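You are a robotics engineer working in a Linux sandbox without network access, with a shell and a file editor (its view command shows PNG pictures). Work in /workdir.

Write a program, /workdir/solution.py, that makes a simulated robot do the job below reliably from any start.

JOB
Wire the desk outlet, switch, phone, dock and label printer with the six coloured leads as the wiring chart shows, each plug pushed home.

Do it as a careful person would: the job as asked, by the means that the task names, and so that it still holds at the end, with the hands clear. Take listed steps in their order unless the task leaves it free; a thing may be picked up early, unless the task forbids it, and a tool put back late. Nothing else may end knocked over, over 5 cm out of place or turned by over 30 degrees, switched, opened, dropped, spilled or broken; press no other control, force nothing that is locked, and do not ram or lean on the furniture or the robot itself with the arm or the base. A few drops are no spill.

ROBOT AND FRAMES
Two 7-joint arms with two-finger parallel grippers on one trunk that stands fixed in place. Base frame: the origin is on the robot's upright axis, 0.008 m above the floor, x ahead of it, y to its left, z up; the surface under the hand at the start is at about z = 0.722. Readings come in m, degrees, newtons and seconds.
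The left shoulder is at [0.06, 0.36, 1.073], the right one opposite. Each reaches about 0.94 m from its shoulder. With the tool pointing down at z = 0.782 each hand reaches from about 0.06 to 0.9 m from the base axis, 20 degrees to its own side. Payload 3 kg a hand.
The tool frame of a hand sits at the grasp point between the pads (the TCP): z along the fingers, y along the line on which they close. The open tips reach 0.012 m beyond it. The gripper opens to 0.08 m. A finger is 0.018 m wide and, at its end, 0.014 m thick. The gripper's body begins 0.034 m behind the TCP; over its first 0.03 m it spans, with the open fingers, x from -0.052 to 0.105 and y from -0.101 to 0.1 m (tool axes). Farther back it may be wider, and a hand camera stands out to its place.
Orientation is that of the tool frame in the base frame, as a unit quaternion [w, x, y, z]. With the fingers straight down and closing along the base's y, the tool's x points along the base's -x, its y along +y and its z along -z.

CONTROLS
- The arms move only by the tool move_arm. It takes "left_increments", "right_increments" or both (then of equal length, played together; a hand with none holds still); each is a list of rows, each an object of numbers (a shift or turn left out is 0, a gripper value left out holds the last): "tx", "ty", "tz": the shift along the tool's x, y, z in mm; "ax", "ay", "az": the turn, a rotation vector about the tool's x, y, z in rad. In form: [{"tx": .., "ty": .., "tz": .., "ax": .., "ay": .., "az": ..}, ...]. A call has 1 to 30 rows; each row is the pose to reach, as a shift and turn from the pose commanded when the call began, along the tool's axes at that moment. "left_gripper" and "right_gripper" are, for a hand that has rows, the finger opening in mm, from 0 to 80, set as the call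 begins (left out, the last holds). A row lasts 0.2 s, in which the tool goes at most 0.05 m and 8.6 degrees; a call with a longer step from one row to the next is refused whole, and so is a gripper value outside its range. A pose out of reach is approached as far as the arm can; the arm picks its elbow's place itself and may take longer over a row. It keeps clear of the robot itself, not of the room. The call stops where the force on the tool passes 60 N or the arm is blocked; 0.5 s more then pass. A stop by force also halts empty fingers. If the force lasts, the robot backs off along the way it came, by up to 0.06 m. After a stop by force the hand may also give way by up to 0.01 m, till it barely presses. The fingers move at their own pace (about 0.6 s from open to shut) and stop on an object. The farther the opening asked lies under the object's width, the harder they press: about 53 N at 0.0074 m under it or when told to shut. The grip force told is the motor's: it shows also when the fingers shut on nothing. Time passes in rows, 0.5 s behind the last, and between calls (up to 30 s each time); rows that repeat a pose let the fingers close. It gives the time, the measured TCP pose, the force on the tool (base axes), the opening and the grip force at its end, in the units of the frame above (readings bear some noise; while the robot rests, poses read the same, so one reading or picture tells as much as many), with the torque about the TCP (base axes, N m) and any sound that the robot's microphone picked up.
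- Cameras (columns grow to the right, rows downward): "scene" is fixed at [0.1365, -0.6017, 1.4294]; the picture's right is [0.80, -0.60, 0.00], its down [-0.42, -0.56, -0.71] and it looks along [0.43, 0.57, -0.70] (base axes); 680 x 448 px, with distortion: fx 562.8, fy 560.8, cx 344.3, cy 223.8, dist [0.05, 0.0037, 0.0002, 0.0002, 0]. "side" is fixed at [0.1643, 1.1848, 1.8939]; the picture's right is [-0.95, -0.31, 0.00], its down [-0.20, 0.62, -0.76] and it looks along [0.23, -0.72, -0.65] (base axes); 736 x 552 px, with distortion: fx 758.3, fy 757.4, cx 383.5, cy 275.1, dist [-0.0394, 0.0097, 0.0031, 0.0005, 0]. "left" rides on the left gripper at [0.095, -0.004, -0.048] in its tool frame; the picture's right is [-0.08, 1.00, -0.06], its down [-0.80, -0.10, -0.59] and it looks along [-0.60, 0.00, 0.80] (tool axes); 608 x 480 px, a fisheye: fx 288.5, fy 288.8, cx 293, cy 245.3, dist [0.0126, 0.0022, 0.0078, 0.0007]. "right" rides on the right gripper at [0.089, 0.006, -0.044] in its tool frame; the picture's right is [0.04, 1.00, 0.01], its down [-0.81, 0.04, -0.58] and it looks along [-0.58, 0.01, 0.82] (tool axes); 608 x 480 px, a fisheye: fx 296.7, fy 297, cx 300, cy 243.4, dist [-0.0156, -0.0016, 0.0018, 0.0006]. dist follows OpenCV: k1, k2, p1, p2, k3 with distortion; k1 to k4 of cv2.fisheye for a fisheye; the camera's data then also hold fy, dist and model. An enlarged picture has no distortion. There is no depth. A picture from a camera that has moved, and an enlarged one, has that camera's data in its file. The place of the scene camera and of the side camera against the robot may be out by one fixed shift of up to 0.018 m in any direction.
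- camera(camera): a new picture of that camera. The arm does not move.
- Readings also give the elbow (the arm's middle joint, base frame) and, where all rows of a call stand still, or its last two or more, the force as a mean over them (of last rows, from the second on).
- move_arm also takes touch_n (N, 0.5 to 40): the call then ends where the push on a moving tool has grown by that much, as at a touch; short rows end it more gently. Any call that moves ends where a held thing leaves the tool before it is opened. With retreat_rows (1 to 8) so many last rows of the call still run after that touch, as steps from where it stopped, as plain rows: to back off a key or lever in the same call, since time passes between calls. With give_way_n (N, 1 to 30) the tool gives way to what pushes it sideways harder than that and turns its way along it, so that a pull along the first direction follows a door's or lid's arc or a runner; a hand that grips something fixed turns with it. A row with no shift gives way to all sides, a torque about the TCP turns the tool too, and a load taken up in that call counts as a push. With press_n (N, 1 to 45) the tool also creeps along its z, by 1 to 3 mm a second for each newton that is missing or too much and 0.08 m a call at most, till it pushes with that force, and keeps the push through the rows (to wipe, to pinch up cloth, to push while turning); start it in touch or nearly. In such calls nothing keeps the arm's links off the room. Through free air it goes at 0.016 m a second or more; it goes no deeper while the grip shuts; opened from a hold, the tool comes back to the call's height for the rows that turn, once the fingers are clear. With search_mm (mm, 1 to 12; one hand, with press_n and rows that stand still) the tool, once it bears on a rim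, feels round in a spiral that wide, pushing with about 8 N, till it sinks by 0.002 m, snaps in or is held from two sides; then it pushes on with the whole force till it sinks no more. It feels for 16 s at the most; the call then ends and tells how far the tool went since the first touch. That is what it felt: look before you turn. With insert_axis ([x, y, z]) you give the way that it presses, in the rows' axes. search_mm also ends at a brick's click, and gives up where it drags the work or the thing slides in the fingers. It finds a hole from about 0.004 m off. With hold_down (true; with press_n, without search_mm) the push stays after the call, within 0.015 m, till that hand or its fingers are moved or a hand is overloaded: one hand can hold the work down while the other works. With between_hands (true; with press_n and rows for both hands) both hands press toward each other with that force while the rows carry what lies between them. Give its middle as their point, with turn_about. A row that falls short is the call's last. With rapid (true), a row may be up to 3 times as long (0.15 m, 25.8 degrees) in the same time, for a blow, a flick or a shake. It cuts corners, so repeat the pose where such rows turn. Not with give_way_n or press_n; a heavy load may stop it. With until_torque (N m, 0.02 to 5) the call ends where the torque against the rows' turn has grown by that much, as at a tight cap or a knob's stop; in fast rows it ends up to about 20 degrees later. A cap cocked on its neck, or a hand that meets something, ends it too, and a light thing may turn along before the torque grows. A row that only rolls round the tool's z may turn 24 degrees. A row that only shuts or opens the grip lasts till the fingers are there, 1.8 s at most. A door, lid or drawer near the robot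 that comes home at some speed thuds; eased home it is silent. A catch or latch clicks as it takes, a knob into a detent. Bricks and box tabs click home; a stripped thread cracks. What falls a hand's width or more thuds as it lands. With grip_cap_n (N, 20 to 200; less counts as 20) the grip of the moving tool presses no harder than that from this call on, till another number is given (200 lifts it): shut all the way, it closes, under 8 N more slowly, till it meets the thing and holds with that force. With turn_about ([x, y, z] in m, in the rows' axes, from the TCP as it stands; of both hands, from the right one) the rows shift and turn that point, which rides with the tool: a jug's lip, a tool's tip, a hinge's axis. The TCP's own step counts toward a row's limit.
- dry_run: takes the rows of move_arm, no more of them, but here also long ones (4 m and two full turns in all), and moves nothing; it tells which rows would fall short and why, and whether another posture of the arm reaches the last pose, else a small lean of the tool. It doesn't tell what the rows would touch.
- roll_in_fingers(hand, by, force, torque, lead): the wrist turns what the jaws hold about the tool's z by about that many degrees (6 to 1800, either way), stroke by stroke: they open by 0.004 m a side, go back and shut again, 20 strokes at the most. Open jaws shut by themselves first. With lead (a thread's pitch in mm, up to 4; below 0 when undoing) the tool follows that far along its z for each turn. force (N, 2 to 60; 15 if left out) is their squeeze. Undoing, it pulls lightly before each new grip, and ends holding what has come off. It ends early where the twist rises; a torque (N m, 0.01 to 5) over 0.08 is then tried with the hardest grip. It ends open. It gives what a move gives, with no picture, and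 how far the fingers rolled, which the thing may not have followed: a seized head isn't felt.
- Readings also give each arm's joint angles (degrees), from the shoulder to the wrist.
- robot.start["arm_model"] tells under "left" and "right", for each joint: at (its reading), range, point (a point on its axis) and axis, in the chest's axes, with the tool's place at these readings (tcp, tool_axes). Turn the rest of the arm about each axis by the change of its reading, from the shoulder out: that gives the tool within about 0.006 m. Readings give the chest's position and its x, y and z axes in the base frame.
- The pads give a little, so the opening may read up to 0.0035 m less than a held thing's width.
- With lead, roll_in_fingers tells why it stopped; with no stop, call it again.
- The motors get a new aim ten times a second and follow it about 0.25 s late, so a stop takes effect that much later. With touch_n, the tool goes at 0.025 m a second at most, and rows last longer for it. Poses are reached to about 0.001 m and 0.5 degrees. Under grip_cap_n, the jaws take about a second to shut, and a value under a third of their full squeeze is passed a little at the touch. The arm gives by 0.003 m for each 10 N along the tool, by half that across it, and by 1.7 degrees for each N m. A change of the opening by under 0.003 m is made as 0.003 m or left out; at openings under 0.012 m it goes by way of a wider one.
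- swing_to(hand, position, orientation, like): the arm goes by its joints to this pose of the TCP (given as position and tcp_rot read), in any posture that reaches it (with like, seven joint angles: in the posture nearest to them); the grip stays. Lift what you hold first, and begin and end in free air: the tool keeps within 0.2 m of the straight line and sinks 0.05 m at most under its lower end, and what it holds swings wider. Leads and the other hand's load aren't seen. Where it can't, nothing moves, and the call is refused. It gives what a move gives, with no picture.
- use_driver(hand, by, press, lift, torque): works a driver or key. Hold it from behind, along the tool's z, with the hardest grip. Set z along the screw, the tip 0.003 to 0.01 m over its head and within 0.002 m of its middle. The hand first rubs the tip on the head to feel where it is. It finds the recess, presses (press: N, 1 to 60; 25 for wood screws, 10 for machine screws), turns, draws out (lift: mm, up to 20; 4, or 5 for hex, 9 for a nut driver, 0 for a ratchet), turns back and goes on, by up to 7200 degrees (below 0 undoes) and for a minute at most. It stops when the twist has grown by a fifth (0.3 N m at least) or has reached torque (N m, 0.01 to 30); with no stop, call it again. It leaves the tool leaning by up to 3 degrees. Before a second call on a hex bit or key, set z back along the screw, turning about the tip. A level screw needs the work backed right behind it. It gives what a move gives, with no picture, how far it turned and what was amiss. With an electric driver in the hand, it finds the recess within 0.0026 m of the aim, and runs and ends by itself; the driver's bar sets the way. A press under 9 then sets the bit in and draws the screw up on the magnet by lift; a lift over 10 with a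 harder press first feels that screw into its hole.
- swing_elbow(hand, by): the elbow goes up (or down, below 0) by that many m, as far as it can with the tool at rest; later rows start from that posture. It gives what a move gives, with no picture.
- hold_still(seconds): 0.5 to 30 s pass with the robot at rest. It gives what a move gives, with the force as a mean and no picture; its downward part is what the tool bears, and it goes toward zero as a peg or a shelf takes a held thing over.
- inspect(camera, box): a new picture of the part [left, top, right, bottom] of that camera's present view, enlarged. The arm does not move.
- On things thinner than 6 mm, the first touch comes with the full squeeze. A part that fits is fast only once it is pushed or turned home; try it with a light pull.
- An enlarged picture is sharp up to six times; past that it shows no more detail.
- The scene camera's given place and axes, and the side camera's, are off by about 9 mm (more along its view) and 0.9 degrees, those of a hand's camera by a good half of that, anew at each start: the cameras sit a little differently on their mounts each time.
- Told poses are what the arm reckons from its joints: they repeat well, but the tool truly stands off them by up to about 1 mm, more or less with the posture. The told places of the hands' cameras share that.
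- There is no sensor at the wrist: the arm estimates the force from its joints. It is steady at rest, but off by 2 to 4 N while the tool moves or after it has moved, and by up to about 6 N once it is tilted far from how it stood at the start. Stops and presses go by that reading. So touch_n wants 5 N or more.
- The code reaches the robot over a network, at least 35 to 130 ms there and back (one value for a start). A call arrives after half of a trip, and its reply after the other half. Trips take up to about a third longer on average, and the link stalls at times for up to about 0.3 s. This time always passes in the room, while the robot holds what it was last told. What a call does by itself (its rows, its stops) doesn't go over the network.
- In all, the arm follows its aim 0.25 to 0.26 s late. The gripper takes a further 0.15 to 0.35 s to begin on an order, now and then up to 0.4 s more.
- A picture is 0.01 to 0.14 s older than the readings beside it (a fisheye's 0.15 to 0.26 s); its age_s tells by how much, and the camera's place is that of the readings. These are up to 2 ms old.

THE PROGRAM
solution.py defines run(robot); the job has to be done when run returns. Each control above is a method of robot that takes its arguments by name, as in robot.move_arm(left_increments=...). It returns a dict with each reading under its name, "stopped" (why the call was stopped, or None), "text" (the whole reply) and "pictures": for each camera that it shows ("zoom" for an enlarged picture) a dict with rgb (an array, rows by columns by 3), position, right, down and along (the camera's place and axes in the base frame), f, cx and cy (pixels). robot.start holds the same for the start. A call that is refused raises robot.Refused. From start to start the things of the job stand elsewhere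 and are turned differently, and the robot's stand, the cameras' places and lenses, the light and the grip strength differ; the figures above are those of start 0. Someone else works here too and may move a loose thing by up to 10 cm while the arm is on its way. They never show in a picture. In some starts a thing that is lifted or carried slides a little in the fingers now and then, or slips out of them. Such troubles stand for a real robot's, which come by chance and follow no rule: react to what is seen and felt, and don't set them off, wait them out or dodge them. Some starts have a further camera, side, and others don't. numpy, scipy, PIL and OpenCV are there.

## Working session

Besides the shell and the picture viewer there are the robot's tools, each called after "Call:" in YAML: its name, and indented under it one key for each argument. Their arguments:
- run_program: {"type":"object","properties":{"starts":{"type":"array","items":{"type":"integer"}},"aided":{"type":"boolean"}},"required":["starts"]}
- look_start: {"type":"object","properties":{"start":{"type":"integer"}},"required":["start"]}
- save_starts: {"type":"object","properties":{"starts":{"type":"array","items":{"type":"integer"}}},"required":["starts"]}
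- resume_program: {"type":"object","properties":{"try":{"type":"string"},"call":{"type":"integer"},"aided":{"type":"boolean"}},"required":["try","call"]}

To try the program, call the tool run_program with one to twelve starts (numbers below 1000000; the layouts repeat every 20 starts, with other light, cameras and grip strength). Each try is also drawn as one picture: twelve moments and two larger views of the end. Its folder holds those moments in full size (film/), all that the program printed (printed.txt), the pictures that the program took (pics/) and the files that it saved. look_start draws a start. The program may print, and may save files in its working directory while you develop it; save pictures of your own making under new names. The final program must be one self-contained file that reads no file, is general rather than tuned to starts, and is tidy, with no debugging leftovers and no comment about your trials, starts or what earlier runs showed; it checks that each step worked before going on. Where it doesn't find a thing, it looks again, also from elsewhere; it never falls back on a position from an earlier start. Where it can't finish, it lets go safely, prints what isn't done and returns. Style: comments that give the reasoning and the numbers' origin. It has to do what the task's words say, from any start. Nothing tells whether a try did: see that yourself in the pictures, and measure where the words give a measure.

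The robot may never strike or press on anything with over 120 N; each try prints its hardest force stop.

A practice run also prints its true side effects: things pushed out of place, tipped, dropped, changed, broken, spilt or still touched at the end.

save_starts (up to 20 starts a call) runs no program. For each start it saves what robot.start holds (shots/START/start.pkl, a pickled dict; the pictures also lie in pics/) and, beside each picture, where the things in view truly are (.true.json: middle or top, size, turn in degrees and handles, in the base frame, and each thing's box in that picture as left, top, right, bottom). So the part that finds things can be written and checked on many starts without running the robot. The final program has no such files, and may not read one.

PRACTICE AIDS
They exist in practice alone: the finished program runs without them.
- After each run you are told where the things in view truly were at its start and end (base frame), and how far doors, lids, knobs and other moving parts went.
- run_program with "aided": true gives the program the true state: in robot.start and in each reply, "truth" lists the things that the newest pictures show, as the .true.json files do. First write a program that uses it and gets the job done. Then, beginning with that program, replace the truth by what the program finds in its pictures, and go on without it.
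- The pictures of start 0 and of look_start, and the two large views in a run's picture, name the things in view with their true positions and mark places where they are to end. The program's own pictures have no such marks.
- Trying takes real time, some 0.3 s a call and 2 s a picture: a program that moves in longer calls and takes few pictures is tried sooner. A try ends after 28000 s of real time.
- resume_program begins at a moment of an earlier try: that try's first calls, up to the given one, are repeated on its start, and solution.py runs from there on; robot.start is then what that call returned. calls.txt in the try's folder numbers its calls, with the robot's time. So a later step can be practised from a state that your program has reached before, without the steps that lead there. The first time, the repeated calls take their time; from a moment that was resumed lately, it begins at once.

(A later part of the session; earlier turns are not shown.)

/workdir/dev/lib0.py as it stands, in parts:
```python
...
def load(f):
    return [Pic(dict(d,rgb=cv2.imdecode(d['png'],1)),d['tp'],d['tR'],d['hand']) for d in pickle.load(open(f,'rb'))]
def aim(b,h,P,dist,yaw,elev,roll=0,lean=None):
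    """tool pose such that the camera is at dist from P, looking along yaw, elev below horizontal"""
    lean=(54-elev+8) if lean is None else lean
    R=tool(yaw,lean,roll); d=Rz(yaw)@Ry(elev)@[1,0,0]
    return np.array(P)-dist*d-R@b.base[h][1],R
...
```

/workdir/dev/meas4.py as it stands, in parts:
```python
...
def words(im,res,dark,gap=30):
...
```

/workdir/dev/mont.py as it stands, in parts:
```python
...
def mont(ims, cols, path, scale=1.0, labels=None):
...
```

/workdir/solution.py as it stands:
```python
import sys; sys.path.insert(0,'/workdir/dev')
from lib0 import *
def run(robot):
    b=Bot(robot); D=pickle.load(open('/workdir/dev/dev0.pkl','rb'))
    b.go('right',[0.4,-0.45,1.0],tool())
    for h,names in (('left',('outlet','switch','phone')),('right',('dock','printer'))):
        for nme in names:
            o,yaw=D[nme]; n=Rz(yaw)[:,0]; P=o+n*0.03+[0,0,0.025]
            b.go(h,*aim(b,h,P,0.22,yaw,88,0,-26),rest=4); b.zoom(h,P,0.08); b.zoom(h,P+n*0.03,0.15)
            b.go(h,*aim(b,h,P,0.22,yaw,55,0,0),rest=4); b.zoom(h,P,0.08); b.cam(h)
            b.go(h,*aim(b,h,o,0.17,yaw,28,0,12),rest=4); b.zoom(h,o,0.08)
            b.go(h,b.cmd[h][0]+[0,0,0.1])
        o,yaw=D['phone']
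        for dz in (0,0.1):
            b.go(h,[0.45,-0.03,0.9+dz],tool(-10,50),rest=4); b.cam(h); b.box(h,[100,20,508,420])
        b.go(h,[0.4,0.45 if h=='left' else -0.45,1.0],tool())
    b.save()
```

View /workdir/v/a.png

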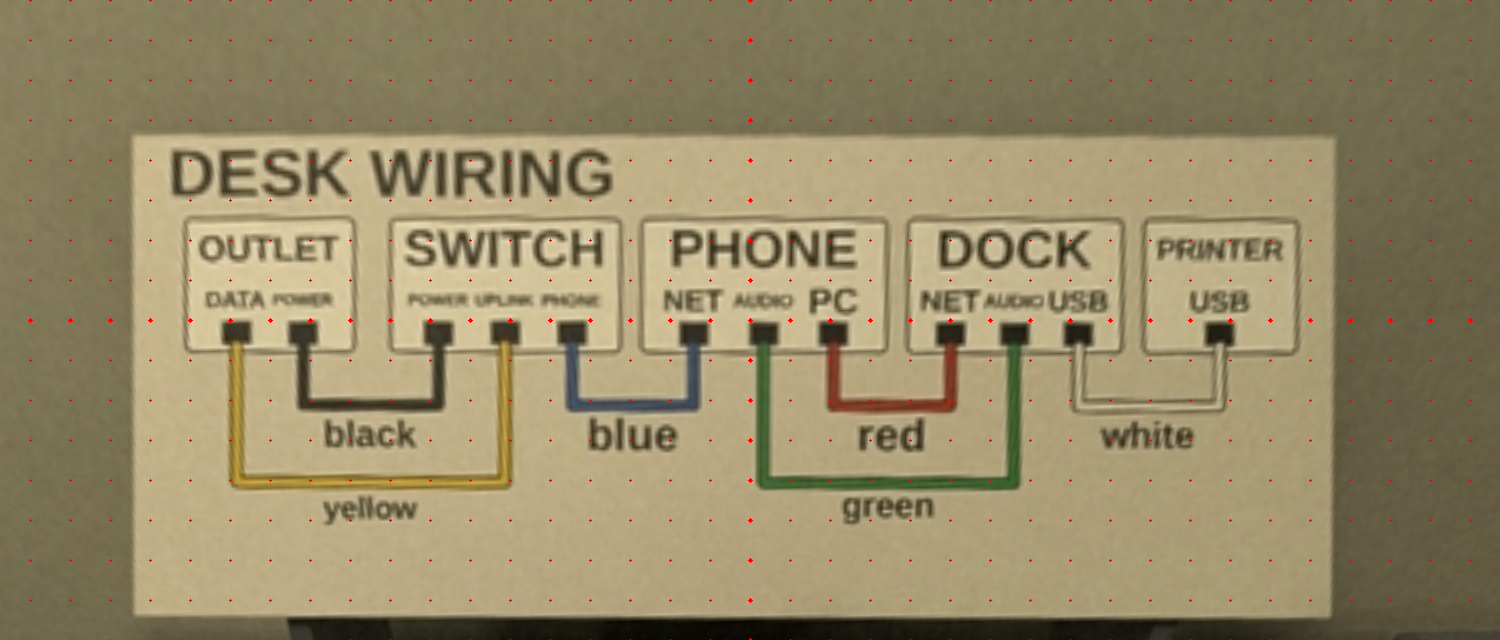

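View /workdir/v/b.png

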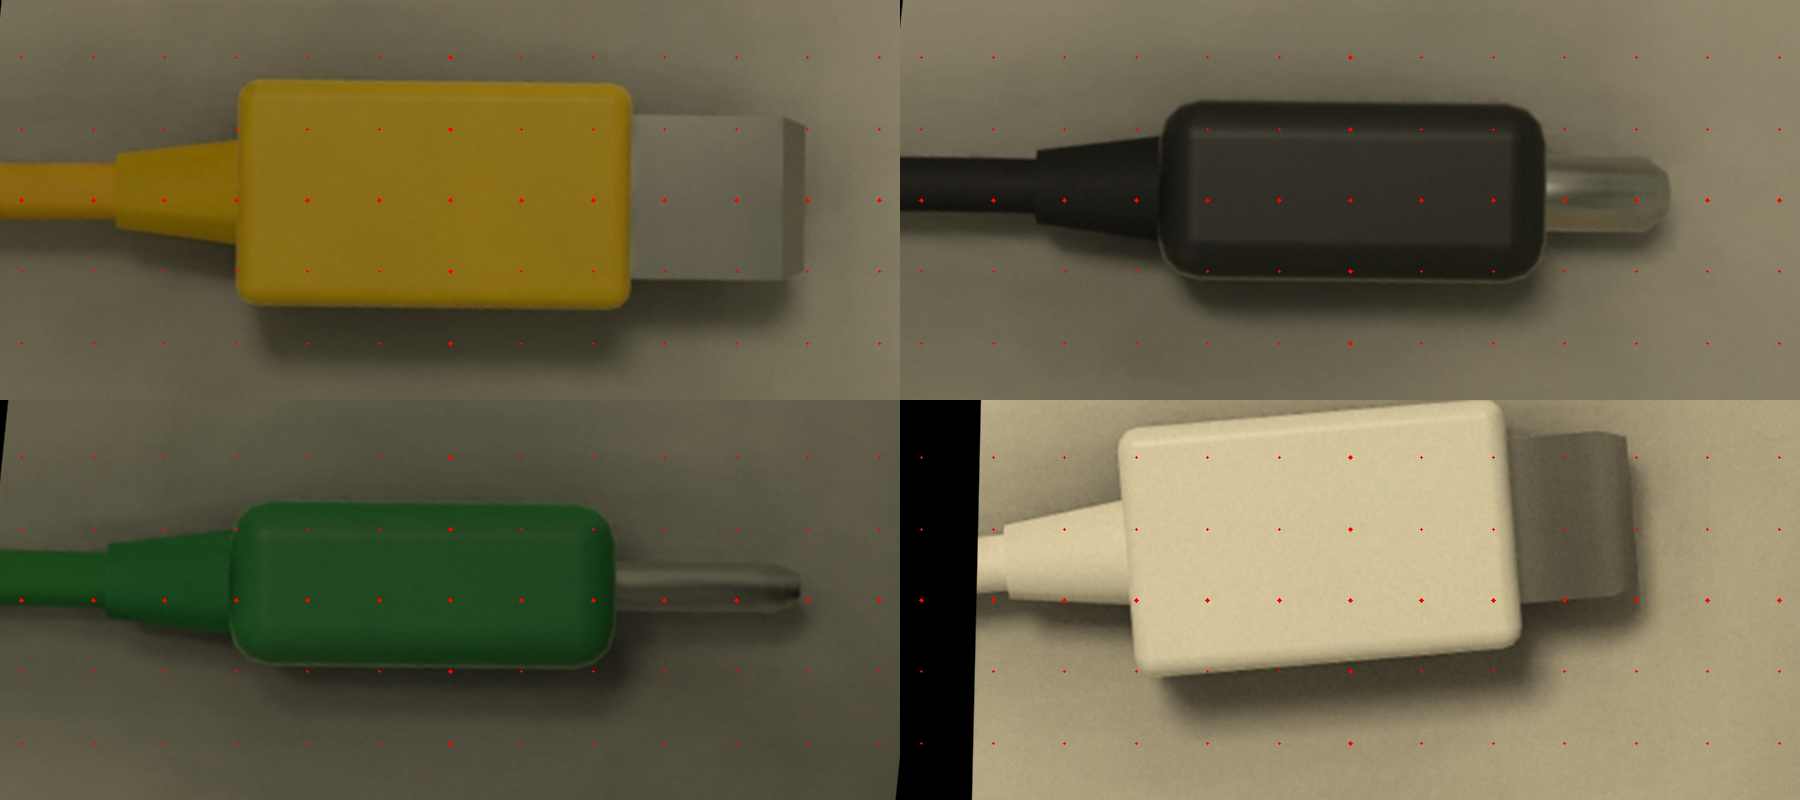

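```bash
cd /workdir; mkdir -p src
cat > src/a_base.py <<'E'
"""Wire the desk devices with the six leads as the chart shows."""
import itertools
from collections import namedtuple
from functools import lru_cache

import cv2
import numpy as np
from PIL import Image, ImageDraw, ImageFont
from scipy import ndimage
from scipy.optimize import least_squares
from scipy.spatial import cKDTree
from scipy.spatial.transform import Rotation

MM = 0.001
UP = np.array([0.0, 0.0, 1.0])


class Stuck(Exception):
    """A step that the rest depends on could not be done."""


# ------------------------------------------------------------------ geometry

def turn(axis, degrees):
    return Rotation.from_euler(axis, degrees, degrees=True).as_matrix()


def rotvec(matrix):
    return Rotation.from_matrix(matrix).as_rotvec()


def matrix_of(vector):
    return Rotation.from_rotvec(vector).as_matrix()


def norm(vectors):
    return np.linalg.norm(vectors, axis=-1)


def unit(vectors):
    return vectors / (norm(vectors)[..., None] + 1e-12)


def heading(vector):
    return float(np.degrees(np.arctan2(vector[1], vector[0])))


def wrap(degrees):
    return (degrees + 180) % 360 - 180


class Pose:
    """A frame: origin p, and its axes as the columns of R."""

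    def __init__(self, p=(0, 0, 0), R=np.eye(3)):
        self.p, self.R = np.array(p, float), np.array(R, float)

    def __call__(self, points):
        return np.asarray(points) @ self.R.T + self.p

    def __matmul__(self, other):
        return Pose(self(other.p), self.R @ other.R)

    def local(self, points):
        return (np.asarray(points) - self.p) @ self.R

    def inverse(self):
        return Pose(-self.p @ self.R, self.R.T)

    def shifted(self, by):
        return Pose(self.p + by, self.R)

    def nudged(self, twist):
        """Shifted by twist[:3] and turned by twist[3:], both in its own axes."""
        return self @ Pose(twist[:3], matrix_of(twist[3:6]))

    def twist_to(self, other):
        return np.r_[self.local(other.p), rotvec(self.R.T @ other.R)]

    @property
    def ahead(self):
        return self.R[:, 0]

    @property
    def yaw(self):
        return heading(self.ahead)


def tool_axes(yaw, lean=0.0, roll=0.0):
    """Fingers down, camera looking along yaw; with lean they point ahead."""
    return turn("z", yaw) @ turn("x", roll) @ turn("y", -lean) @ np.diag([-1.0, 1.0, -1.0])


# ------------------------------------------------------------------ pictures

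class Sheet:
    """A pixel grid on a plane, centred on a point; sizes in metres."""

    def __init__(self, centre, right, down, width, height, pixel):
        self.centre, self.pixel = np.array(centre, float), pixel
        self.axes = np.array([right, down], float)
        self.shape = (int(height / pixel) | 1, int(width / pixel) | 1)
        self.middle = np.array([self.shape[1] // 2, self.shape[0] // 2])

    @classmethod
    def level(cls, centre, yaw, width, depth, pixel):
        """Seen from above, with the direction yaw pointing up the sheet."""
        R = turn("z", yaw)
        return cls(centre, -R[:, 1], -R[:, 0], width, depth, pixel)

    def point(self, uv):
        return self.centre + (np.asarray(uv) - self.middle) * self.pixel @ self.axes

    def uv(self, points):
        return (np.asarray(points) - self.centre) @ self.axes.T / self.pixel + self.middle

    def points(self):
        return self.point(np.dstack(np.indices(self.shape)[::-1]))


class View:
    """A picture with its camera; fix is the calibrated error of the mount."""

    def __init__(self, shot, fix=np.zeros(6)):
        self.shot, self.rgb = shot, np.ascontiguousarray(shot["rgb"])
        u, _, vt = np.linalg.svd(np.array([shot["right"], shot["down"], shot["along"]]).T)
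        self.told = Pose(shot["position"], u @ vt)
        self.pose = self.told.nudged(fix)
        self.focal = np.array([shot["f"], shot.get("fy", shot["f"])])
        self.centre = np.array([shot["cx"], shot["cy"]])

    def project(self, points):
        q = self.pose.local(points)
        if self.shot.get("model") == "fisheye":
            off = norm(q[..., :2]) + 1e-12
            angle = np.arctan2(off, q[..., 2])
            gain = angle * np.polyval(np.r_[self.shot["dist"][::-1], 1], angle ** 2) / off
        else:
            gain = 1 / np.maximum(q[..., 2], 1e-6)
        return self.centre + self.focal * q[..., :2] * gain[..., None]

    def rays(self, uv):
        """Directions of pixels; only asked of enlarged pictures, which have no distortion."""
        xy = (np.asarray(uv) - self.centre) / self.focal
        return unit(np.concatenate([xy, np.ones_like(xy[..., :1])], -1)) @ self.pose.R.T

    def shows(self, points, margin=0):
        uv = self.project(points)
        return np.all((uv >= margin) & (uv <= np.array(self.rgb.shape[1::-1]) - 1 - margin), -1)

    def pixel_at(self, point):
        """Size in metres that a pixel has at this point."""
        return self.pose.local(point)[2] / self.focal[0]

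    def flatten(self, sheet, image=None, border=cv2.BORDER_REPLICATE):
        """The picture (or a map made from it) as it lies on a sheet."""
        image = (self.rgb if image is None else image).astype(np.float32)
        shrink = sheet.pixel / max(self.pixel_at(sheet.centre), 1e-4)
        if shrink > 1.3:
            image = cv2.GaussianBlur(image, (0, 0), 0.4 * shrink)
        uv = self.project(sheet.points()).astype(np.float32)
        return cv2.remap(image, uv[..., 0], uv[..., 1], cv2.INTER_LINEAR, borderMode=border)


def blur(image, sigma):
    return cv2.GaussianBlur(image, (0, 0), sigma)


def peak_of(scores):
    """Best score of a map and its place (u, v), to a fraction of a pixel."""
    _, best, _, (u, v) = cv2.minMaxLoc(scores)
    place = np.array([u, v], float)
    for k, (line, i) in enumerate(((scores[v], u), (scores[:, u], v))):
        if 0 < i < len(line) - 1:
            place[k] += 0.5 * (line[i - 1] - line[i + 1]) / (line[i - 1] - 2 * best + line[i + 1] - 1e-9)
    return best, place


# ------------------------------------------------------------------ the arms

class Hand:
    """One arm, moved by poses in the base frame, and its camera."""

    def __init__(self, robot, name, reading):
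        self.robot, self.name, self.reading = robot, name, reading
        self.side = 1 if name == "left" else -1
        self.shoulder = np.array([0.06, 0.36 * self.side, 1.073])
        self.aim, self.aim_samples = self.pose, 1
        self.fix = np.zeros(6)
        self.lens = self.glance()
        self.mount = self.pose.inverse() @ self.lens.told
        self.heard = ""

    @property
    def pose(self):
        w, x, y, z = self.reading[self.name + "_tcp_rot"]
        return Pose(self.reading[self.name + "_position"], Rotation.from_quat([x, y, z, w]).as_matrix())

    @property
    def force(self):
        return np.array(self.reading[self.name + "_ft_force"])

    @property
    def opening(self):
        return self.reading[self.name + "_opening"]

    def move(self, *goals, step=0.04, rest=0, grip=None, loaded=False, **options):
        """Go through the goals in rows of `step`; False if stopped or short of reach.

        `loaded` says that the tool may end up pressing on something."""
        path, last = [], self.aim
        for goal in goals:
            twist = last.twist_to(goal)
            degrees_per_row = min(7.5, 2 + 200 * step)
            rows = int(np.ceil(max(norm(twist[:3]) / step, np.degrees(norm(twist[3:])) / degrees_per_row, 1)))
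            path += [last.nudged(twist * (k + 1) / rows) for k in range(rows)]
            last = goal
        path += [last] * rest
        if grip is not None:
            options[self.name + "_gripper"] = float(grip / MM)
        self.heard = ""
        # 22 rows of 7.5 degrees keep the rotation vectors of a call under half a turn.
        return all(self._play(path[k:k + 22], options, loaded) for k in range(0, len(path), 22))

    def _play(self, path, options, loaded):
        twists = [self.aim.twist_to(pose) / [MM, MM, MM, 1, 1, 1] for pose in path]
        rows = [dict(zip(("tx", "ty", "tz", "ax", "ay", "az"), map(float, twist))) for twist in twists]
        self.reading = self.robot.move_arm(**{self.name + "_increments": rows}, **options)
        text = self.reading["text"]
        self.heard += " ".join(line for line in text.splitlines() if line.startswith("heard"))
        miss = path[-1].twist_to(self.pose)
        if self.reading["stopped"] or "out of reach" in text:
            self.aim, self.aim_samples = self.pose, 0
            return False
        self.aim = path[-1]
        if not loaded:
            # Rows count from the commanded pose, which isn't told. Joint friction scatters the
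            # readings round it by half a millimetre, so their running mean recovers it.
            self.aim_samples = 1 if norm(miss[:3]) > 3 * MM else min(self.aim_samples + 1, 12)
            self.aim = self.aim.nudged(miss / self.aim_samples)
        return True

    def settle(self, seconds=0.5):
        self.reading = self.robot.hold_still(seconds=seconds)

    def glance(self):
        return View(self.robot.camera(camera=self.name)["pictures"][self.name], self.fix)

    def look(self, point, radius):
        """An enlarged picture of a ball round the point."""
        self.lens.pose = (self.pose @ self.mount).nudged(self.fix)
        size = np.array(self.lens.rgb.shape[1::-1])
        half = min(self.lens.focal[0] * np.arctan2(radius, norm(point - self.lens.pose.p)), size.min() / 2)
        middle = np.clip(self.lens.project(point), half, size - half)
        box = [int(round(edge)) for edge in np.r_[middle - half, middle + half]]
        return View(self.robot.inspect(camera=self.name, box=box)["pictures"]["zoom"], self.fix)

    def viewpoint(self, point, distance, yaw, elevation, lean, roll=0.0):
        """The tool pose that has the camera look at a point from so far and so steeply."""
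        R = tool_axes(yaw, lean, roll)
        sight = (turn("z", yaw) @ turn("y", elevation))[:, 0]
        return Pose(point - distance * sight - R @ self.mount.p, R)
E
cat > src/b_devices.py <<'E'


# ------------------------------------------------------------------ the devices

# All sizes are in mm at scale 1, measured in calibrated close views; the scale of the kit at
# hand is measured anew. A device's frame stands on the desk under the middle of its front,
# x into the device, y to the left. `place` is where along the row to begin looking for it.
Model = namedtuple("Model", "width depth height ink loose place pitch ports")
MODELS = {
    "OUTLET": Model(94, 75, 63.0, -1, False, 151, 42, (("DATA", "net"), ("POWER", "power"))),
    "SWITCH": Model(130, 84, 55.4, 1, False, 0, 42, (("POWER", "power"), ("UPLINK", "net"), ("PHONE", "net"))),
    "PHONE": Model(140, 104, 58.0, 1, True, -168, 44, (("NET", "net"), ("AUDIO", "audio"), ("PC", "net"))),
    "DOCK": Model(122, 74, 55.4, 1, False, -325, 40, (("NET", "net"), ("AUDIO", "audio"), ("USB", "usb"))),
    "PRINTER": Model(84, 104, 80.4, -1, True, -470, 0, (("USB", "usb"),)),
}
SOCKET_HEIGHT = 28.0
MOUTHS = {"net": (12.5, 8.9), "usb": (12.8, 5.3), "power": (6.3, 6.3), "audio": (4.3, 4.3)}
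# Width and height of the printed words. The names of the ports stand 10.1 mm behind the top's
# front edge and again, a little smaller, 17.3 mm over their sockets; titles stand 26.4 mm behind it.
TITLES = {"OUTLET": (63.8, 11.2), "SWITCH": (65.5, 12.2), "PHONE": (58.7, 12.1), "DOCK": (48.8, 12.1),
          "PRINTER": (57.2, 9.2)}
ON_TOP = {"DATA": (30.4, 8.2), "POWER": (32.0, 6.4), "UPLINK": (32.3, 6.45), "PHONE": (32.4, 6.95),
          "NET": (23.3, 8.4), "AUDIO": (32.6, 7.55), "PC": (15.1, 8.5), "USB": (23.6, 8.45)}
ON_FRONT = {**ON_TOP, "DATA": (28.8, 7.85), "NET": (22.0, 8.0), "PC": (14.3, 8.1), "USB": (22.3, 8.0)}


def draw_word(word, width, height):
    """The word in a bold grotesque like that of the print, stretched to a size in pixels."""
    page = Image.new("L", (110 * len(word), 140))
    pen, font, x = ImageDraw.Draw(page), ImageFont.load_default(100), 10
    for letter in word:
        pen.text((x, 10), letter, fill=255, font=font, stroke_width=3)
        x += font.getlength(letter) + 4
    glyphs = np.asarray(page.crop(page.getbbox()), np.float32) / 255
    return cv2.resize(glyphs, (width, height), interpolation=cv2.INTER_AREA)


class Print:
    """Words and socket mouths on a flat face, drawn for matching; u runs right, v down, in mm."""

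    FINE = 0.1

    def __init__(self, words, ink, mouths=()):
        boxes = np.array([box for _, *box in [*words, *mouths]])
        low = (boxes[:, :2] - boxes[:, 2:] / 2).min(0) - 4
        high = (boxes[:, :2] + boxes[:, 2:] / 2).max(0) + 4
        self.middle, self.size = (low + high) / 2, high - low
        self.low = low
        v, u = np.indices((self.size[::-1] / self.FINE).astype(int)) * self.FINE + low[::-1, None, None]
        self.drawing = np.zeros(u.shape, np.float32)
        self.marks = []
        for word, *box in words:
            left, top = np.rint((np.array(box[:2]) - np.array(box[2:]) / 2 - low) / self.FINE + 0.5).astype(int)
            width, height = np.rint(np.array(box[2:]) / self.FINE).astype(int)
            self.drawing[top:top + height, left:left + width] = ink * draw_word(word, width, height)
            # Long words count as two marks, so that a single title also fixes the turn.
            halves = (-0.25, 0.25) if box[2] > 45 else (0,)
            self.marks += [(box[0] + k * box[2], box[1], box[2] / len(halves) + 3, box[3] + 3) for k in halves]
        for kind, x, y, width, height in mouths:
            outside = (np.hypot(u - x, v - y) - width / 2 if width == height
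                       else np.maximum(abs(u - x) - width / 2, abs(v - y) - height / 2))
            # A mouth is dark with a 0.6 mm grey rim, which stands out only from a dark case.
            self.drawing[outside < 0.6] = 1.0 if ink > 0 else -0.3
            self.drawing[outside < 0] = -0.3 if ink > 0 else -1.0
            self.marks.append((x, y, width + 4, height + 4))
        self.marks = np.array(self.marks)

    def template(self, box, pixel, angle=0.0):
        """The part (u, v, width, height) with pixels of so many mm, turned by an angle."""
        width, height = int(box[2] / pixel) | 1, int(box[3] / pixel) | 1
        linear = turn("z", angle)[:2, :2] * pixel / self.FINE
        offset = (np.array(box[:2]) - self.low) / self.FINE - linear @ [width // 2, height // 2]
        return cv2.warpAffine(self._softened(round(pixel, 1)), np.c_[linear, offset], (width, height),
                              flags=cv2.INTER_LINEAR | cv2.WARP_INVERSE_MAP)

    @lru_cache(maxsize=None)
    def _softened(self, pixel):
        return blur(self.drawing, 0.7 * pixel / self.FINE)


def contrast(view, sheet):
    """Brightness on a sheet relative to its surroundings, which takes shadows and glare out."""
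    light = np.log(view.flatten(sheet).mean(2) + 15)
    return blur(light, 0.6) - blur(light, 4 * MM / sheet.pixel)


def search_print(view, sheet, face, angles, scales):
    """Where on a sheet a print fits best: score, point of its middle, angle, scale."""
    seen, best = contrast(view, sheet), (-1.0,)
    for angle, scale in itertools.product(angles, scales):
        reach = np.abs(turn("z", angle)[:2, :2]) @ face.size
        drawn = face.template([*face.middle, *reach], sheet.pixel / MM / scale, angle)
        drawn -= blur(drawn, 4 * MM / sheet.pixel)
        # The turned print fills only part of its box: the rest mustn't count against it.
        inside = cv2.dilate((abs(drawn) > 0.1).astype(np.float32), np.ones((3, 3)))
        drawn = (drawn - drawn[inside > 0].mean()) * inside
        energy = cv2.matchTemplate(seen * seen, inside, cv2.TM_CCORR) + inside.sum() * 0.03 ** 2
        score, corner = peak_of(cv2.matchTemplate(seen, drawn, cv2.TM_CCORR) / np.sqrt(energy * (drawn ** 2).sum()))
        if score > best[0]:
            best = (score, sheet.point(corner + np.array(drawn.shape[::-1]) // 2), angle, scale)
    return best


def match_marks(view, face, plane, scale, slack):
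    """Pixels of those marks of a print that show within `slack` of where they should, by index.

    `plane` is the print's frame: x right, y down."""
    sheet = Sheet(plane(np.r_[face.middle, 0] * scale * MM), plane.R[:, 0], plane.R[:, 1],
                  *(face.size * scale * MM + 2 * slack), 0.2 * MM)
    seen, found, room = contrast(view, sheet), {}, int(slack / sheet.pixel)
    for index, mark in enumerate(face.marks):
        drawn = face.template(mark, sheet.pixel / MM / scale)
        half = np.array(drawn.shape[::-1]) // 2
        middle = np.rint(sheet.uv(plane(np.r_[mark[:2], 0] * scale * MM))).astype(int)
        (left, top), (right, bottom) = middle - half - room, middle + half + room + 1
        score, place = peak_of(cv2.matchTemplate(seen[top:bottom, left:right], drawn, cv2.TM_CCOEFF_NORMED))
        point = sheet.point(middle + place - room)
        if score > 0.6 and abs(place - room).max() < room and view.shows(point, 10):
            found[index] = view.project(point)
    return found


class Device:
    def __init__(self, name):
        self.name, self.model = name, MODELS[name]
        self.pose, self.scale = None, 1.0
        ports = self.model.ports
        self.across = [(k - (len(ports) - 1) / 2) * self.model.pitch for k in range(len(ports))]
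        self.top = Print([(name, 0, -26.4, *TITLES[name])]
                         + [(port, u, -10.1, *ON_TOP[port]) for (port, _), u in zip(ports, self.across)],
                         self.model.ink)
        self.front = Print([(port, u, -17.3, *ON_FRONT[port]) for (port, _), u in zip(ports, self.across)],
                           self.model.ink,
                           [(kind, u, 0, *MOUTHS[kind]) for (_, kind), u in zip(ports, self.across)])

    def at(self, x, y, z):
        """A point given in the device's frame, in mm at scale 1."""
        return self.pose(np.array([x, y, z]) * self.scale * MM)

    def plane(self, face):
        if face is self.top:
            return Pose(self.at(0, 0, self.model.height), self.pose.R @ [[0, -1, 0], [-1, 0, 0], [0, 0, -1]])
        return Pose(self.at(0, 0, SOCKET_HEIGHT), self.pose.R @ [[0, 0, 1], [-1, 0, 0], [0, -1, 0]])

    def mark_points(self, face):
        return self.plane(face)(np.c_[face.marks[:, :2], np.zeros(len(face.marks))] * self.scale * MM)

    @property
    def label(self):
        return self.plane(self.top)(np.r_[self.top.middle, 0] * self.scale * MM)

    def socket(self, index):
        return Pose(self.at(0, -self.across[index], SOCKET_HEIGHT), self.pose.R)

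    def search(self, view, reach, swing, scales=(1.0,)):
        """Look for the top's print within `reach` and `swing` degrees of the present pose."""
        before = self.pose
        for pixel, angles in ((0.9 * MM, np.arange(-swing, swing + 1, 3.0)), (0.4 * MM, np.arange(-2, 2.1, 0.5))):
            sheet = Sheet.level(self.label, self.pose.yaw, 0.15 + 2 * reach, 0.13 + 2 * reach, pixel)
            score, point, angle, scale = search_print(view, sheet, self.top, angles, self.scale * np.array(scales))
            self.pose = Pose(self.pose.p, turn("z", angle) @ self.pose.R)
            self.pose = self.pose.shifted(point - self.label)
            reach, scales = 0.0, (scale / self.scale,)
        # The right print scores 0.7 and more, other words and clutter under 0.45.
        self.score = score
        if score < 0.52:
            self.pose = before
        return score >= 0.52

    def sight(self, view, face, slack=3 * MM):
        return view, face, match_marks(view, face, self.plane(face), self.scale, slack)

    def fit(self, sightings, free="xyzt"):
        """Adjust x, y, z, turn and scale, as far as named, to sighted marks; gives the misfit."""
        sightings = [s for s in sightings if s[2]]
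        if sum(len(marks) for _, _, marks in sightings) < (len(free) + 2) // 2:
            return np.inf
        pose, scale = self.pose, self.scale

        def misses(values):
            x, y, z, t, s = (dict(zip(free, values)).get(key, 0.0) for key in "xyzts")
            self.pose, self.scale = pose.nudged(np.array([x * MM, y * MM, z * MM, 0, 0, t / 100])), scale + s / 100
            return np.concatenate([np.cross(self.mark_points(face)[list(marks)] - view.pose.p,
                                            view.rays(list(marks.values()))) for view, face, marks in sightings])

        best = least_squares(lambda values: misses(values).ravel() / MM, np.zeros(len(free)),
                             loss="soft_l1", f_scale=0.3)
        return float(np.median(norm(misses(best.x))))


def fit_mount(sightings):
    """The error of a hand camera's mount that makes all rays to each mark meet, and their miss."""
    marks = sorted({index for _, _, found in sightings for index in found})
    marks = [index for index in marks if sum(index in found for _, _, found in sightings) >= 4]
    seen = np.array([[index in found for index in marks] for _, _, found in sightings])
    rays = np.array([view.rays([found.get(index, view.centre) for index in marks]) @ view.pose.R
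                     for view, _, found in sightings])

    def misses(fix):
        cameras = [view.told.nudged(fix) for view, _, _ in sightings]
        along = np.array([ray @ camera.R.T for ray, camera in zip(rays, cameras)])
        origins = np.array([camera.p for camera in cameras])
        across = (np.eye(3) - along[..., None] * along[..., None, :]) * seen[..., None, None]
        points = np.linalg.solve(across.sum(0), np.einsum("kjab,kb->ja", across, origins)[..., None])[..., 0]
        return np.einsum("kjab,kjb->kja", across, points - origins[:, None])[seen]

    best = least_squares(lambda fix: misses(fix).ravel() / MM, np.zeros(6), x_scale=0.01, loss="soft_l1", f_scale=0.4)
    return best.x, float(np.median(norm(misses(best.x))))
E
cat > dev/build.sh <<'E'
#!/bin/bash
cd /workdir; cat src/*.py > dev/sol.py
if [ -n "$1" ]; then cat dev/sol.py dev/rec.py "$1" > solution.py; else cp dev/sol.py solution.py; fi
python3 -c "import ast;ast.parse(open('solution.py').read())"
E
chmod +x dev/build.sh; touch dev/rec.py; dev/build.sh
cat > dev/t1.py <<'E'
import sys,time; sys.path.insert(0,'/workdir/dev')
from sol import *; from mont import mont
import pickle
np.set_printoptions(precision=4,suppress=True,linewidth=160)
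cal=pickle.load(open('dev/cal0.pkl','rb')); D=pickle.load(open('dev/dev0b.pkl','rb'))
V=[View(dict(d,rgb=cv2.imdecode(d['png'],1)),cal[d['hand']]) for d in pickle.load(open('runs/008_start0/pics.pkl','rb'))[2:]]
ims=[]
for name,k in (('outlet',0),('switch',5),('phone',10),('dock',19),('printer',24)):
    d=Device(name.upper()); o,yaw=D[name]; d.scale=1.03
    for j in (3,1,2):
        d.pose=Pose([o[0]+0.02,o[1]-0.03,0.7225],turn('z',yaw+7)); t=time.time(); ok=d.search(V[k+j],0.06,24); print(name,j,ok,round(d.score,2),d.pose.p,round(d.pose.yaw,2),round(time.time()-t,2))
    S=[d.sight(V[k+j],f) for j,f in((0,d.top),(2,d.top),(2,d.front),(4,d.front),(4,d.top))]; print([len(s[2]) for s in S])
    print('  fit',d.fit(S,'xyzts')*1000,d.pose.p,d.pose.yaw,d.scale)
    for view,face,marks in S:
        pl=d.plane(face); r=view.rays(list(marks.values())) if marks else None
        if marks:
            o_=pl.local(view.pose.p); r=r@pl.R; x=o_-r*(o_[2]/r[:,2:]); print('     ',np.round(x[:,:2]/d.scale/MM-face.marks[list(marks),:2],2).tolist())
    sh=Sheet.level(d.label,d.pose.yaw,0.13,0.045,0.0002); a=V[k].flatten(sh).astype(np.uint8); t=d.top.template([*d.top.middle,130/1.03,45/1.03],0.2/1.03)
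    t=cv2.resize(t,a.shape[1::-1]); a[...,0]=np.clip(128+127*t,0,255); ims.append(a[...,::-1])
    for other in MODELS:
        if other!=name.upper():
            e=Device(other); e.scale=1.03; e.pose=d.pose.shifted([0,0,(d.model.height-e.model.height)*1.03e-3]); e.search(V[k],0.0,24); print('   x',other,round(e.score,2),end='')
    print()
mont(ims,2,'v/a.png')
E
python3 dev/t1.py
```

```text
outlet 3 True 0.87 [0.6753 0.2264 0.7225] -9.96 0.09
outlet 1 True 0.87 [0.6756 0.2271 0.7225] -9.96 0.08
outlet 2 True 0.89 [0.6759 0.2265 0.7225] -9.96 0.08
[4, 4, 4, 4, 4]
  fit 0.3272788791640575 [0.6759 0.2264 0.7234] -9.7862108655643 1.0208951874585466
      [[-0.76, -0.15], [-0.61, -0.13], [-0.5, -0.06], [-0.74, -0.02]]
      [[-0.14, -0.02], [-0.02, 0.06], [0.08, 0.02], [-0.17, 0.14]]
      [[-0.02, 0.02], [-0.15, 0.26], [-0.33, 0.56], [0.1, 0.96]]
      [[0.41, -0.14], [0.21, -0.22], [0.12, -0.21], [0.41, -0.11]]
      [[0.33, 0.19], [0.31, 0.18], [0.53, 0.04], [0.2, 0.12]]
   x SWITCH 0.24   x PHONE 0.22   x DOCK 0.23   x PRINTER 0.32
switch 3 True 0.82 [0.6493 0.0735 0.7225] -9.94 0.11
switch 1 True 0.88 [0.6502 0.0743 0.7225] -9.94 0.11
switch 2 True 0.91 [0.65   0.0738 0.7225] -9.94 0.11
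[5, 5, 6, 6, 4]
  fit 0.3972937522035653 [0.6498 0.0737 0.723 ] -9.963682201028528 1.026166067856149
      [[-0.49, 0.1], [-0.93, -0.02], [-0.9, 0.07], [-0.54, 0.05], [-0.48, 0.04]]
      [[0.1, 0.08], [-0.42, 0.02], [-0.29, -0.05], [-0.03, 0.0], [-0.08, 0.06]]
      [[-0.32, -0.29], [-0.03, -0.21], [-0.02, 0.0], [-0.28, 0.13], [-0.09, 0.2], [0.17, 0.34]]
      [[0.27, -0.13], [0.48, -0.13], [0.41, -0.02], [0.33, -0.24], [0.39, -0.24], [0.54, -0.2]]
      [[0.7, 1.01], [-0.02, 0.95], [0.47, 0.8], [0.47, 0.87]]
   x OUTLET 0.22   x PHONE 0.31   x DOCK 0.31   x PRINTER 0.21
phone 3 True 0.8 [ 0.6081 -0.0887  0.7225] -0.21 0.1
phone 1 True 0.85 [ 0.609  -0.0881  0.7225] -0.21 0.08
phone 2 True 0.89 [ 0.6087 -0.0884  0.7225] -0.21 0.09
[5, 5, 6, 5, 1]
  fit 0.33086590345870603 [ 0.6089 -0.0884  0.7233] -0.24901702679882537 1.0208687155966905
      [[-0.67, -0.06], [-0.98, -0.09], [-0.57, -0.07], [-0.8, -0.02], [-0.48, 0.04]]
      [[0.05, 0.29], [-0.29, 0.28], [0.13, 0.2], [-0.14, 0.33], [0.15, 0.44]]
      [[0.03, -0.56], [-0.11, -0.41], [0.43, -0.39], [-0.26, -0.16], [0.03, -0.06], [0.36, 0.01]]
      [[0.27, -0.1], [0.14, -0.02], [-0.02, -0.15], [0.25, -0.09], [0.55, -0.09]]
      [[0.95, 4.18]]
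   x OUTLET 0.28   x SWITCH 0.34   x DOCK 0.4   x PRINTER 0.27
dock 3 True 0.85 [ 0.5913 -0.2565  0.7225] -9.98 0.1
dock 1 True 0.9 [ 0.5922 -0.2563  0.7225] -9.98 0.09
dock 2 True 0.88 [ 0.5918 -0.2561  0.7225] -9.98 0.1
[5, 5, 6, 6, 5]
  fit 0.2243614687492406 [ 0.5923 -0.2564  0.7219] -9.989865756607625 1.0253979752742919
      [[0.01, 0.04], [-0.09, -0.14], [-0.03, 0.01], [-0.32, 0.03], [-0.22, -0.01]]
      [[0.03, 0.03], [-0.09, -0.14], [-0.02, -0.01], [-0.34, 0.02], [-0.29, -0.03]]
      [[-0.08, -0.09], [-0.36, -0.2], [-0.27, -0.31], [-0.45, 0.48], [-0.11, 0.38], [0.24, 0.29]]
      [[0.22, -0.08], [0.01, -0.13], [0.19, -0.15], [-0.09, -0.11], [0.27, -0.13], [0.65, -0.15]]
      [[0.41, 0.42], [0.31, 0.2], [0.42, 0.39], [0.05, 0.4], [0.11, 0.34]]
   x OUTLET 0.18   x SWITCH 0.25   x PHONE 0.38   x PRINTER 0.21
printer 3 True 0.83 [ 0.5664 -0.4034  0.7225] -8.87 0.09
printer 1 True 0.82 [ 0.5671 -0.403   0.7225] -8.87 0.08
printer 2 True 0.84 [ 0.5669 -0.4031  0.7225] -8.87 0.08
[3, 3, 2, 2, 3]
  fit 0.24734376123280777 [ 0.567  -0.4031  0.7225] -8.747060402740393 1.0285979469686362
      [[0.15, -0.07], [-0.53, -0.08], [-0.38, -0.11]]
      [[0.46, 0.03], [-0.26, 0.07], [-0.1, -0.01]]
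      [[-0.13, 0.18], [0.14, 0.69]]
      [[-0.01, 0.17], [0.23, 0.07]]
      [[0.55, -0.77], [-0.03, -0.72], [0.05, -0.67]]
   x OUTLET 0.25   x SWITCH 0.15   x PHONE 0.17   x DOCK 0.16
```

View /workdir/v/a.png

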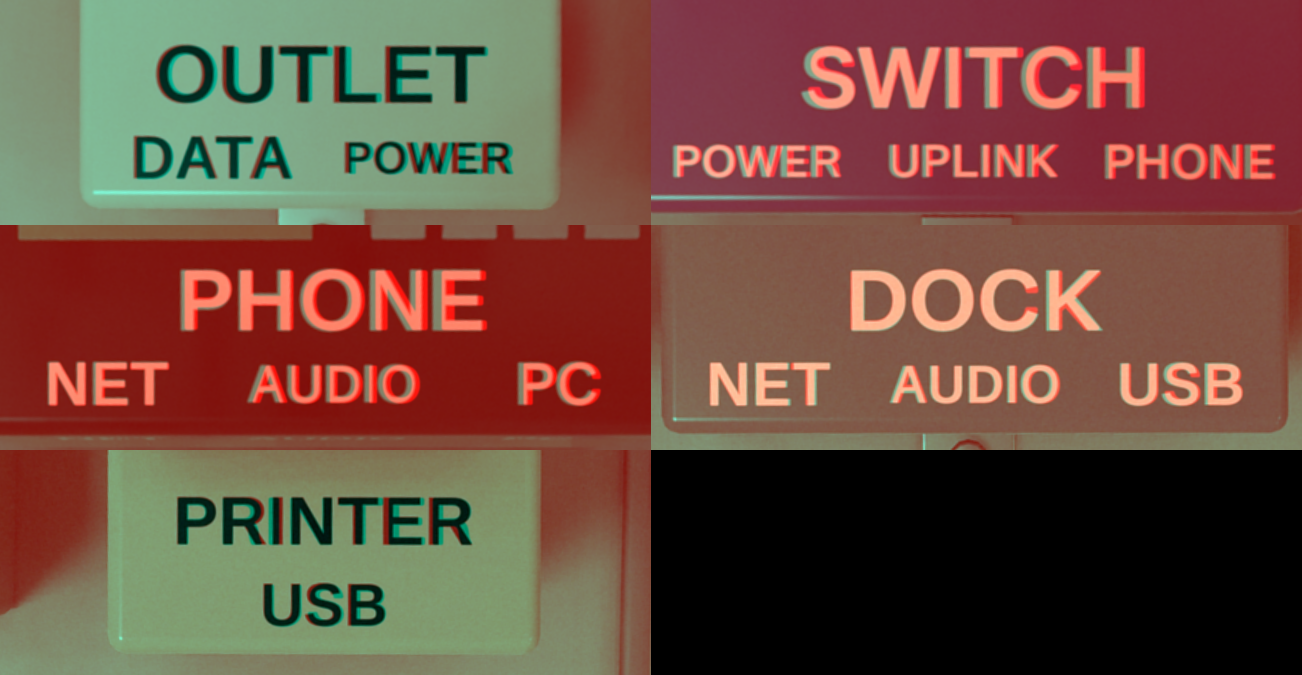

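```bash
cd /workdir; cat > src/c_chart.py <<'E'


# ------------------------------------------------------------------ the chart

LEADS = {"yellow": "net", "blue": "net", "red": "net", "green": "audio", "black": "power", "white": "usb"}
HUES = {"red": 0, "yellow": 48, "green": 135, "blue": 218}
# The chart leans back 25 degrees behind the row. In mm on it: the boxes of its five titles, and
# the twelve terminals from left to right, whose lines run down from 54 to 69 mm under the titles.
CHART_TITLES = (("OUTLET", -234.0, 0, 68.0, 12.5), ("SWITCH", -119.7, 0, 96.6, 18.0), ("PHONE", 7.0, 0, 89.8, 18.4),
                ("DOCK", 128.6, 0, 73.8, 18.4), ("PRINTER", 228.6, 0, 61.2, 10.0))
CHART_TERMINALS = (-249.0, -217.0, -151.4, -118.9, -86.4, -27.7, 6.3, 40.3, 97.1, 128.1, 159.2, 228.1)


def hue_and_saturation(rgb):
    """Of a float picture that has been divided by the colour of something white or grey."""
    hsv = cv2.cvtColor(np.asarray(rgb, np.float32), cv2.COLOR_RGB2HSV)
    return hsv[..., 0], hsv[..., 1]


def read_chart(view, plane, scale):
    """The two (device, port index) pairs of each colour, or None if the reading makes no sense."""
    titles = Print(CHART_TITLES, -1)
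    sheet = Sheet(plane.p, plane.R[:, 0], plane.R[:, 1], 0.75, 0.22, MM)
    score, middle, angle, size = search_print(view, sheet, titles, np.arange(-3, 3.1, 0.5),
                                              scale * np.arange(0.92, 1.081, 0.008))
    if score < 0.4:
        return None
    axes = plane.R @ turn("z", -angle)
    ports = [(name, index, kind) for name, model in MODELS.items() for index, (_, kind) in enumerate(model.ports)]
    wiring = {colour: [] for colour in LEADS}
    for u, (name, index, kind) in zip(CHART_TERMINALS, ports):
        centre = middle + axes[:, :2] @ ([u, 61.5] - titles.middle) * size * MM
        across = np.median(view.flatten(Sheet(centre, axes[:, 0], axes[:, 1], 24 * MM, 12 * MM, 0.5 * MM)), 0)
        line = across[22:27].mean(0) / np.median(np.r_[across[:10], across[-10:]], 0)
        hue, saturation = (value[0, 0] for value in hue_and_saturation([[line]]))
        if saturation > 0.3 and np.ptp(line) > 0.12:
            colour = min(HUES, key=lambda c: abs(wrap(hue - HUES[c])))
        else:
            colour = "white" if line.mean() > 0.6 else "black"
        if LEADS[colour] == kind:
            wiring[colour].append((name, index))
    return wiring if all(len(ends) == 2 for ends in wiring.values()) else None
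E
cat > src/m_survey.py <<'E'


# ------------------------------------------------------------------ getting to know the desk

class Desk:
    """The hands and what they have found out about the desk."""

    def __init__(self, robot):
        self.robot = robot
        reading = robot.hold_still(seconds=0.5)
        self.left, self.right = self.hands = [Hand(robot, name, reading) for name in ("left", "right")]
        self.devices = {name: Device(name) for name in MODELS}
        self.row, self.scale, self.wiring = None, 1.0, None

    @property
    def level(self):
        return self.row.p[2]

    def survey(self):
        self.find_switch()
        self.calibrate(self.left, self.devices["SWITCH"])
        self.take_row()
        self.read_wiring()
        for name in ("OUTLET", "PHONE"):
            self.locate(self.left, self.devices[name])
        self.calibrate(self.right, self.devices["DOCK"])
        self.locate(self.right, self.devices["PRINTER"])

    def take_row(self):
        """The screwed-down switch gives the frame of the row, in which the others are sought."""
        switch = self.devices["SWITCH"]
        self.row, self.scale = switch.pose, switch.scale
        for device in self.devices.values():
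            device.scale = self.scale
            device.pose = Pose(self.row([0, device.model.place * self.scale * MM, 0]), self.row.R)

    def find_switch(self):
        """The switch is the one large blue thing; its print confirms it."""
        switch = self.devices["SWITCH"]
        # The desk's height as the job states it; calibration measures it.
        sheet = Sheet.level([0.65, 0, 0.722 + switch.model.height * MM], 0, 1.4, 0.8, 3 * MM)
        for place in (None, (0.42, 0.2, 1.08), (0.35, 0.35, 1.05), (0.45, 0.13, 1.0)):
            for hand in self.hands:
                if place:
                    hand.move(Pose(np.multiply(place, [1, hand.side, 1]), tool_axes(0)), rest=3)
                top = hand.glance().flatten(sheet, border=cv2.BORDER_CONSTANT) + 3
                hue, saturation = hue_and_saturation(top / np.median(top[top.sum(2) > 60], 0))
                blue = (abs(wrap(hue - HUES["blue"])) < 30) & (saturation > 0.3)
                _, place_on_sheet = peak_of(blur(blue.astype(np.float32), 8))
                spot = sheet.point(place_on_sheet)
                switch.pose = Pose(spot - [0.02, 0, switch.model.height * MM])
                if switch.search(hand.look(spot, 0.11), 0.05, 36, (0.94, 0.97, 1.0, 1.03, 1.06)):
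                    return self.take_row()
        raise Stuck("the switch was not found")

    def park(self, hand):
        """Take a hand out of the other's way, back over the desk's front edge."""
        goal = Pose([0.36, 0.44 * hand.side, 1.0], tool_axes(0))
        if norm(hand.aim.p - goal.p) > 0.02:
            self.travel(hand, goal, alone=False)

    def travel(self, hand, goal, alone=True, rest=3, **options):
        """Move an empty hand by a way that passes over the devices."""
        if alone:
            self.park(self.left if hand is self.right else self.right)
        # The printer's lid is 0.10 m high.
        height = self.level + 0.135
        way = [pose.shifted(UP * (height - pose.p[2])) for pose in (hand.aim, goal) if pose.p[2] < height - MM]
        return hand.move(*way, goal, rest=rest, **options)

    def spot(self, hand, device, scales=(1.0,)):
        """Find a device by its top, from one side after the other; gives the picture."""
        for yaw, elevation in ((0, 62), (25, 55), (-25, 55), (0, 45)):
            self.travel(hand, hand.viewpoint(device.label, 0.26, self.row.yaw + yaw, elevation, 0), grip=0.08)
            if device.search(hand.look(device.label, 0.17), 0.11, 45, scales):
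                view = hand.look(device.label, 0.08)
                if device.search(view, 0.0, 3, scales):
                    return view
        raise Stuck(f"the {device.name.lower()} was not found")

    def locate(self, hand, device):
        device.fit([device.sight(self.spot(hand, device), device.top)], "xyt")

    def calibrate(self, hand, device):
        """The camera sits some 5 mm off its told place. Views of one fixed print, with the wrist
        turned about all three axes, give that error, and then the desk's height and the scale."""
        scales = (0.94, 0.97, 1.0, 1.03, 1.06)
        self.spot(hand, device, scales)
        views = []
        for distance, yaw, elevation, lean, roll in (
                (0.25, 0, 60, 0, 0), (0.23, 40, 55, 0, 0), (0.22, 0, 55, 0, 24), (0.23, -40, 55, 0, 0),
                (0.22, 0, 55, 0, -24), (0.22, 0, 70, -18, 0), (0.2, 0, 38, 24, 0), (0.18, 28, 38, 8, 0),
                (0.18, -28, 38, 8, 0), (0.17, 0, 42, 0, 0)):
            hand.move(hand.viewpoint(device.label, distance, device.pose.yaw + yaw, elevation, lean, roll), rest=4)
            views.append(hand.look(device.at(8, 0, 45), 0.075))
        for _ in range(2):
            views = [View(view.shot, hand.fix) for view in views]
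            sightings = [device.sight(view, device.top) for view in views if device.search(view, 0.02, 3, scales)]
            if len(sightings) < 7:
                raise Stuck(f"the {hand.name} camera could not be calibrated")
            hand.fix, miss = fit_mount(sightings)
            device.fit([(View(view.shot, hand.fix), face, marks) for view, face, marks in sightings], "xyzts")
            scales = (1.0,)
        low = [View(view.shot, hand.fix) for view in views[-4:]]
        misfit = device.fit([device.sight(view, face) for view in low for face in (device.top, device.front)], "xyzts")
        if max(miss, misfit) > MM:
            raise Stuck(f"the {hand.name} camera's calibration doesn't add up")
        return miss, misfit

    def read_wiring(self):
        axes = self.row.R @ turn("y", 25) @ [[0, 0, 1], [-1, 0, 0], [0, -1, 0]]
        plane = Pose(self.row(np.array([210.6, -155.3, 244.7]) * self.scale * MM), axes)
        for hand, yaw, elevation in ((self.left, -10, 14), (self.left, 0, 22), (self.right, 10, 14)):
            self.travel(hand, hand.viewpoint(plane.p, 0.42, self.row.yaw + yaw, elevation, 30), grip=0.08)
            self.wiring = read_chart(hand.look(plane.p, 0.31), plane, self.scale)
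            if self.wiring:
                return
        raise Stuck("the wiring chart could not be read")
E
cat > dev/build.sh <<'E'
#!/bin/bash
# build.sh            -> final single file solution.py
# build.sh main.py    -> dev solution.py importing a snapshot of sol.py + rec.py, with main.py's run()
cd /workdir; cat src/*.py > dev/sol.py
python3 -c "import ast;ast.parse(open('dev/sol.py').read())" || exit 1
if [ -n "$1" ]; then
  h=$(cat dev/sol.py dev/rec.py | md5sum | cut -c1-8); mkdir -p dev/snap/$h; cp dev/sol.py dev/rec.py dev/snap/$h/
  (echo "import sys; sys.path.insert(0,'/workdir/dev/snap/$h')"; echo "import sol, rec; from sol import *; from rec import *"; cat "$1") > solution.py
else cp dev/sol.py solution.py; fi
E
cat > dev/rec.py <<'E'
import sol, pickle, os, cv2, numpy as np, copyreg, time, glob, functools
np.set_printoptions(precision=4,suppress=True,linewidth=170)
def _mkview(d,png,p,R):
    v=sol.View(dict(d,rgb=cv2.imdecode(png,1))); v.pose=sol.Pose(p,R); return v
def _redview(v):
    if not hasattr(v,'png'): v.png=cv2.imencode('.png',v.rgb)[1]
    return _mkview,({k:x for k,x in v.shot.items() if k!='rgb'},v.png,v.pose.p,v.pose.R)
copyreg.pickle(sol.View,_redview)
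_devs={}
def _mkdev(name,pose,scale):
    import copy
    if name not in _devs: _devs[name]=sol.Device(name)
    d=copy.copy(_devs[name]); d.pose,d.scale=pose,scale; return d
copyreg.pickle(sol.Device,lambda d:(_mkdev,(d.name,d.pose,d.scale)))
def _state(o): return {k:v for k,v in o.__dict__.items() if k not in('robot','lens','reading','views')}
sol.Hand.__getstate__=_state; sol.Desk.__getstate__=_state
_n=[0]
def keep(tag,**kw):
    os.makedirs('keep',exist_ok=True); _n[0]+=1
    pickle.dump(kw,open(f'keep/{_n[0]:03d}_{tag}.pkl','wb')); return _n[0]
def kept(pattern): 
    for f in sorted(glob.glob('/workdir/runs/'+pattern)): yield f,pickle.load(open(f,'rb'))
E
cat > dev/m_survey.py <<'E'
def run(robot):
    t=time.time(); d=Desk(robot)
    oc=Desk.calibrate
    def cal(self,h,dev):
        r=oc(self,h,dev); print('cal',h.name,np.round(np.array(r)*1000,2),h.fix[:3]*1000,np.degrees(h.fix[3:]),'scale %.4f z %.4f'%(dev.scale,dev.pose.p[2]))
    Desk.calibrate=cal
    rc=sol.read_chart
    def r2(v,p,s): keep('chart',view=v,plane=p,scale=s); r=rc(v,p,s); print('chart',bool(r)); return r
    sol.read_chart=r2
    d.survey()
    print('row',d.row.p,round(d.row.yaw,2))
    for n,v in d.devices.items(): print(n,np.round(d.row.local(v.pose.p)/d.scale*1000,1),round(v.pose.yaw-d.row.yaw,2))
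    views=[]
    for h,ys in ((d.right,(-0.5,-0.38,-0.26)),(d.left,(-0.14,-0.02,0.1,0.2))):
        for y in ys:
            P=d.row([-0.14,y,0]); ok=d.travel(h,h.viewpoint(P,0.3,d.row.yaw,85,-20))
            if not ok: print(h.reading['text'].splitlines()[:2],h.reading['stopped'])
            views.append(h.look(P,0.165))
    keep('survey',desk=d,views=views,truth=robot.start.get('truth'))
    print('t',round(time.time()-t))
E
dev/build.sh dev/m_survey.py
```

```text
(no output)
```

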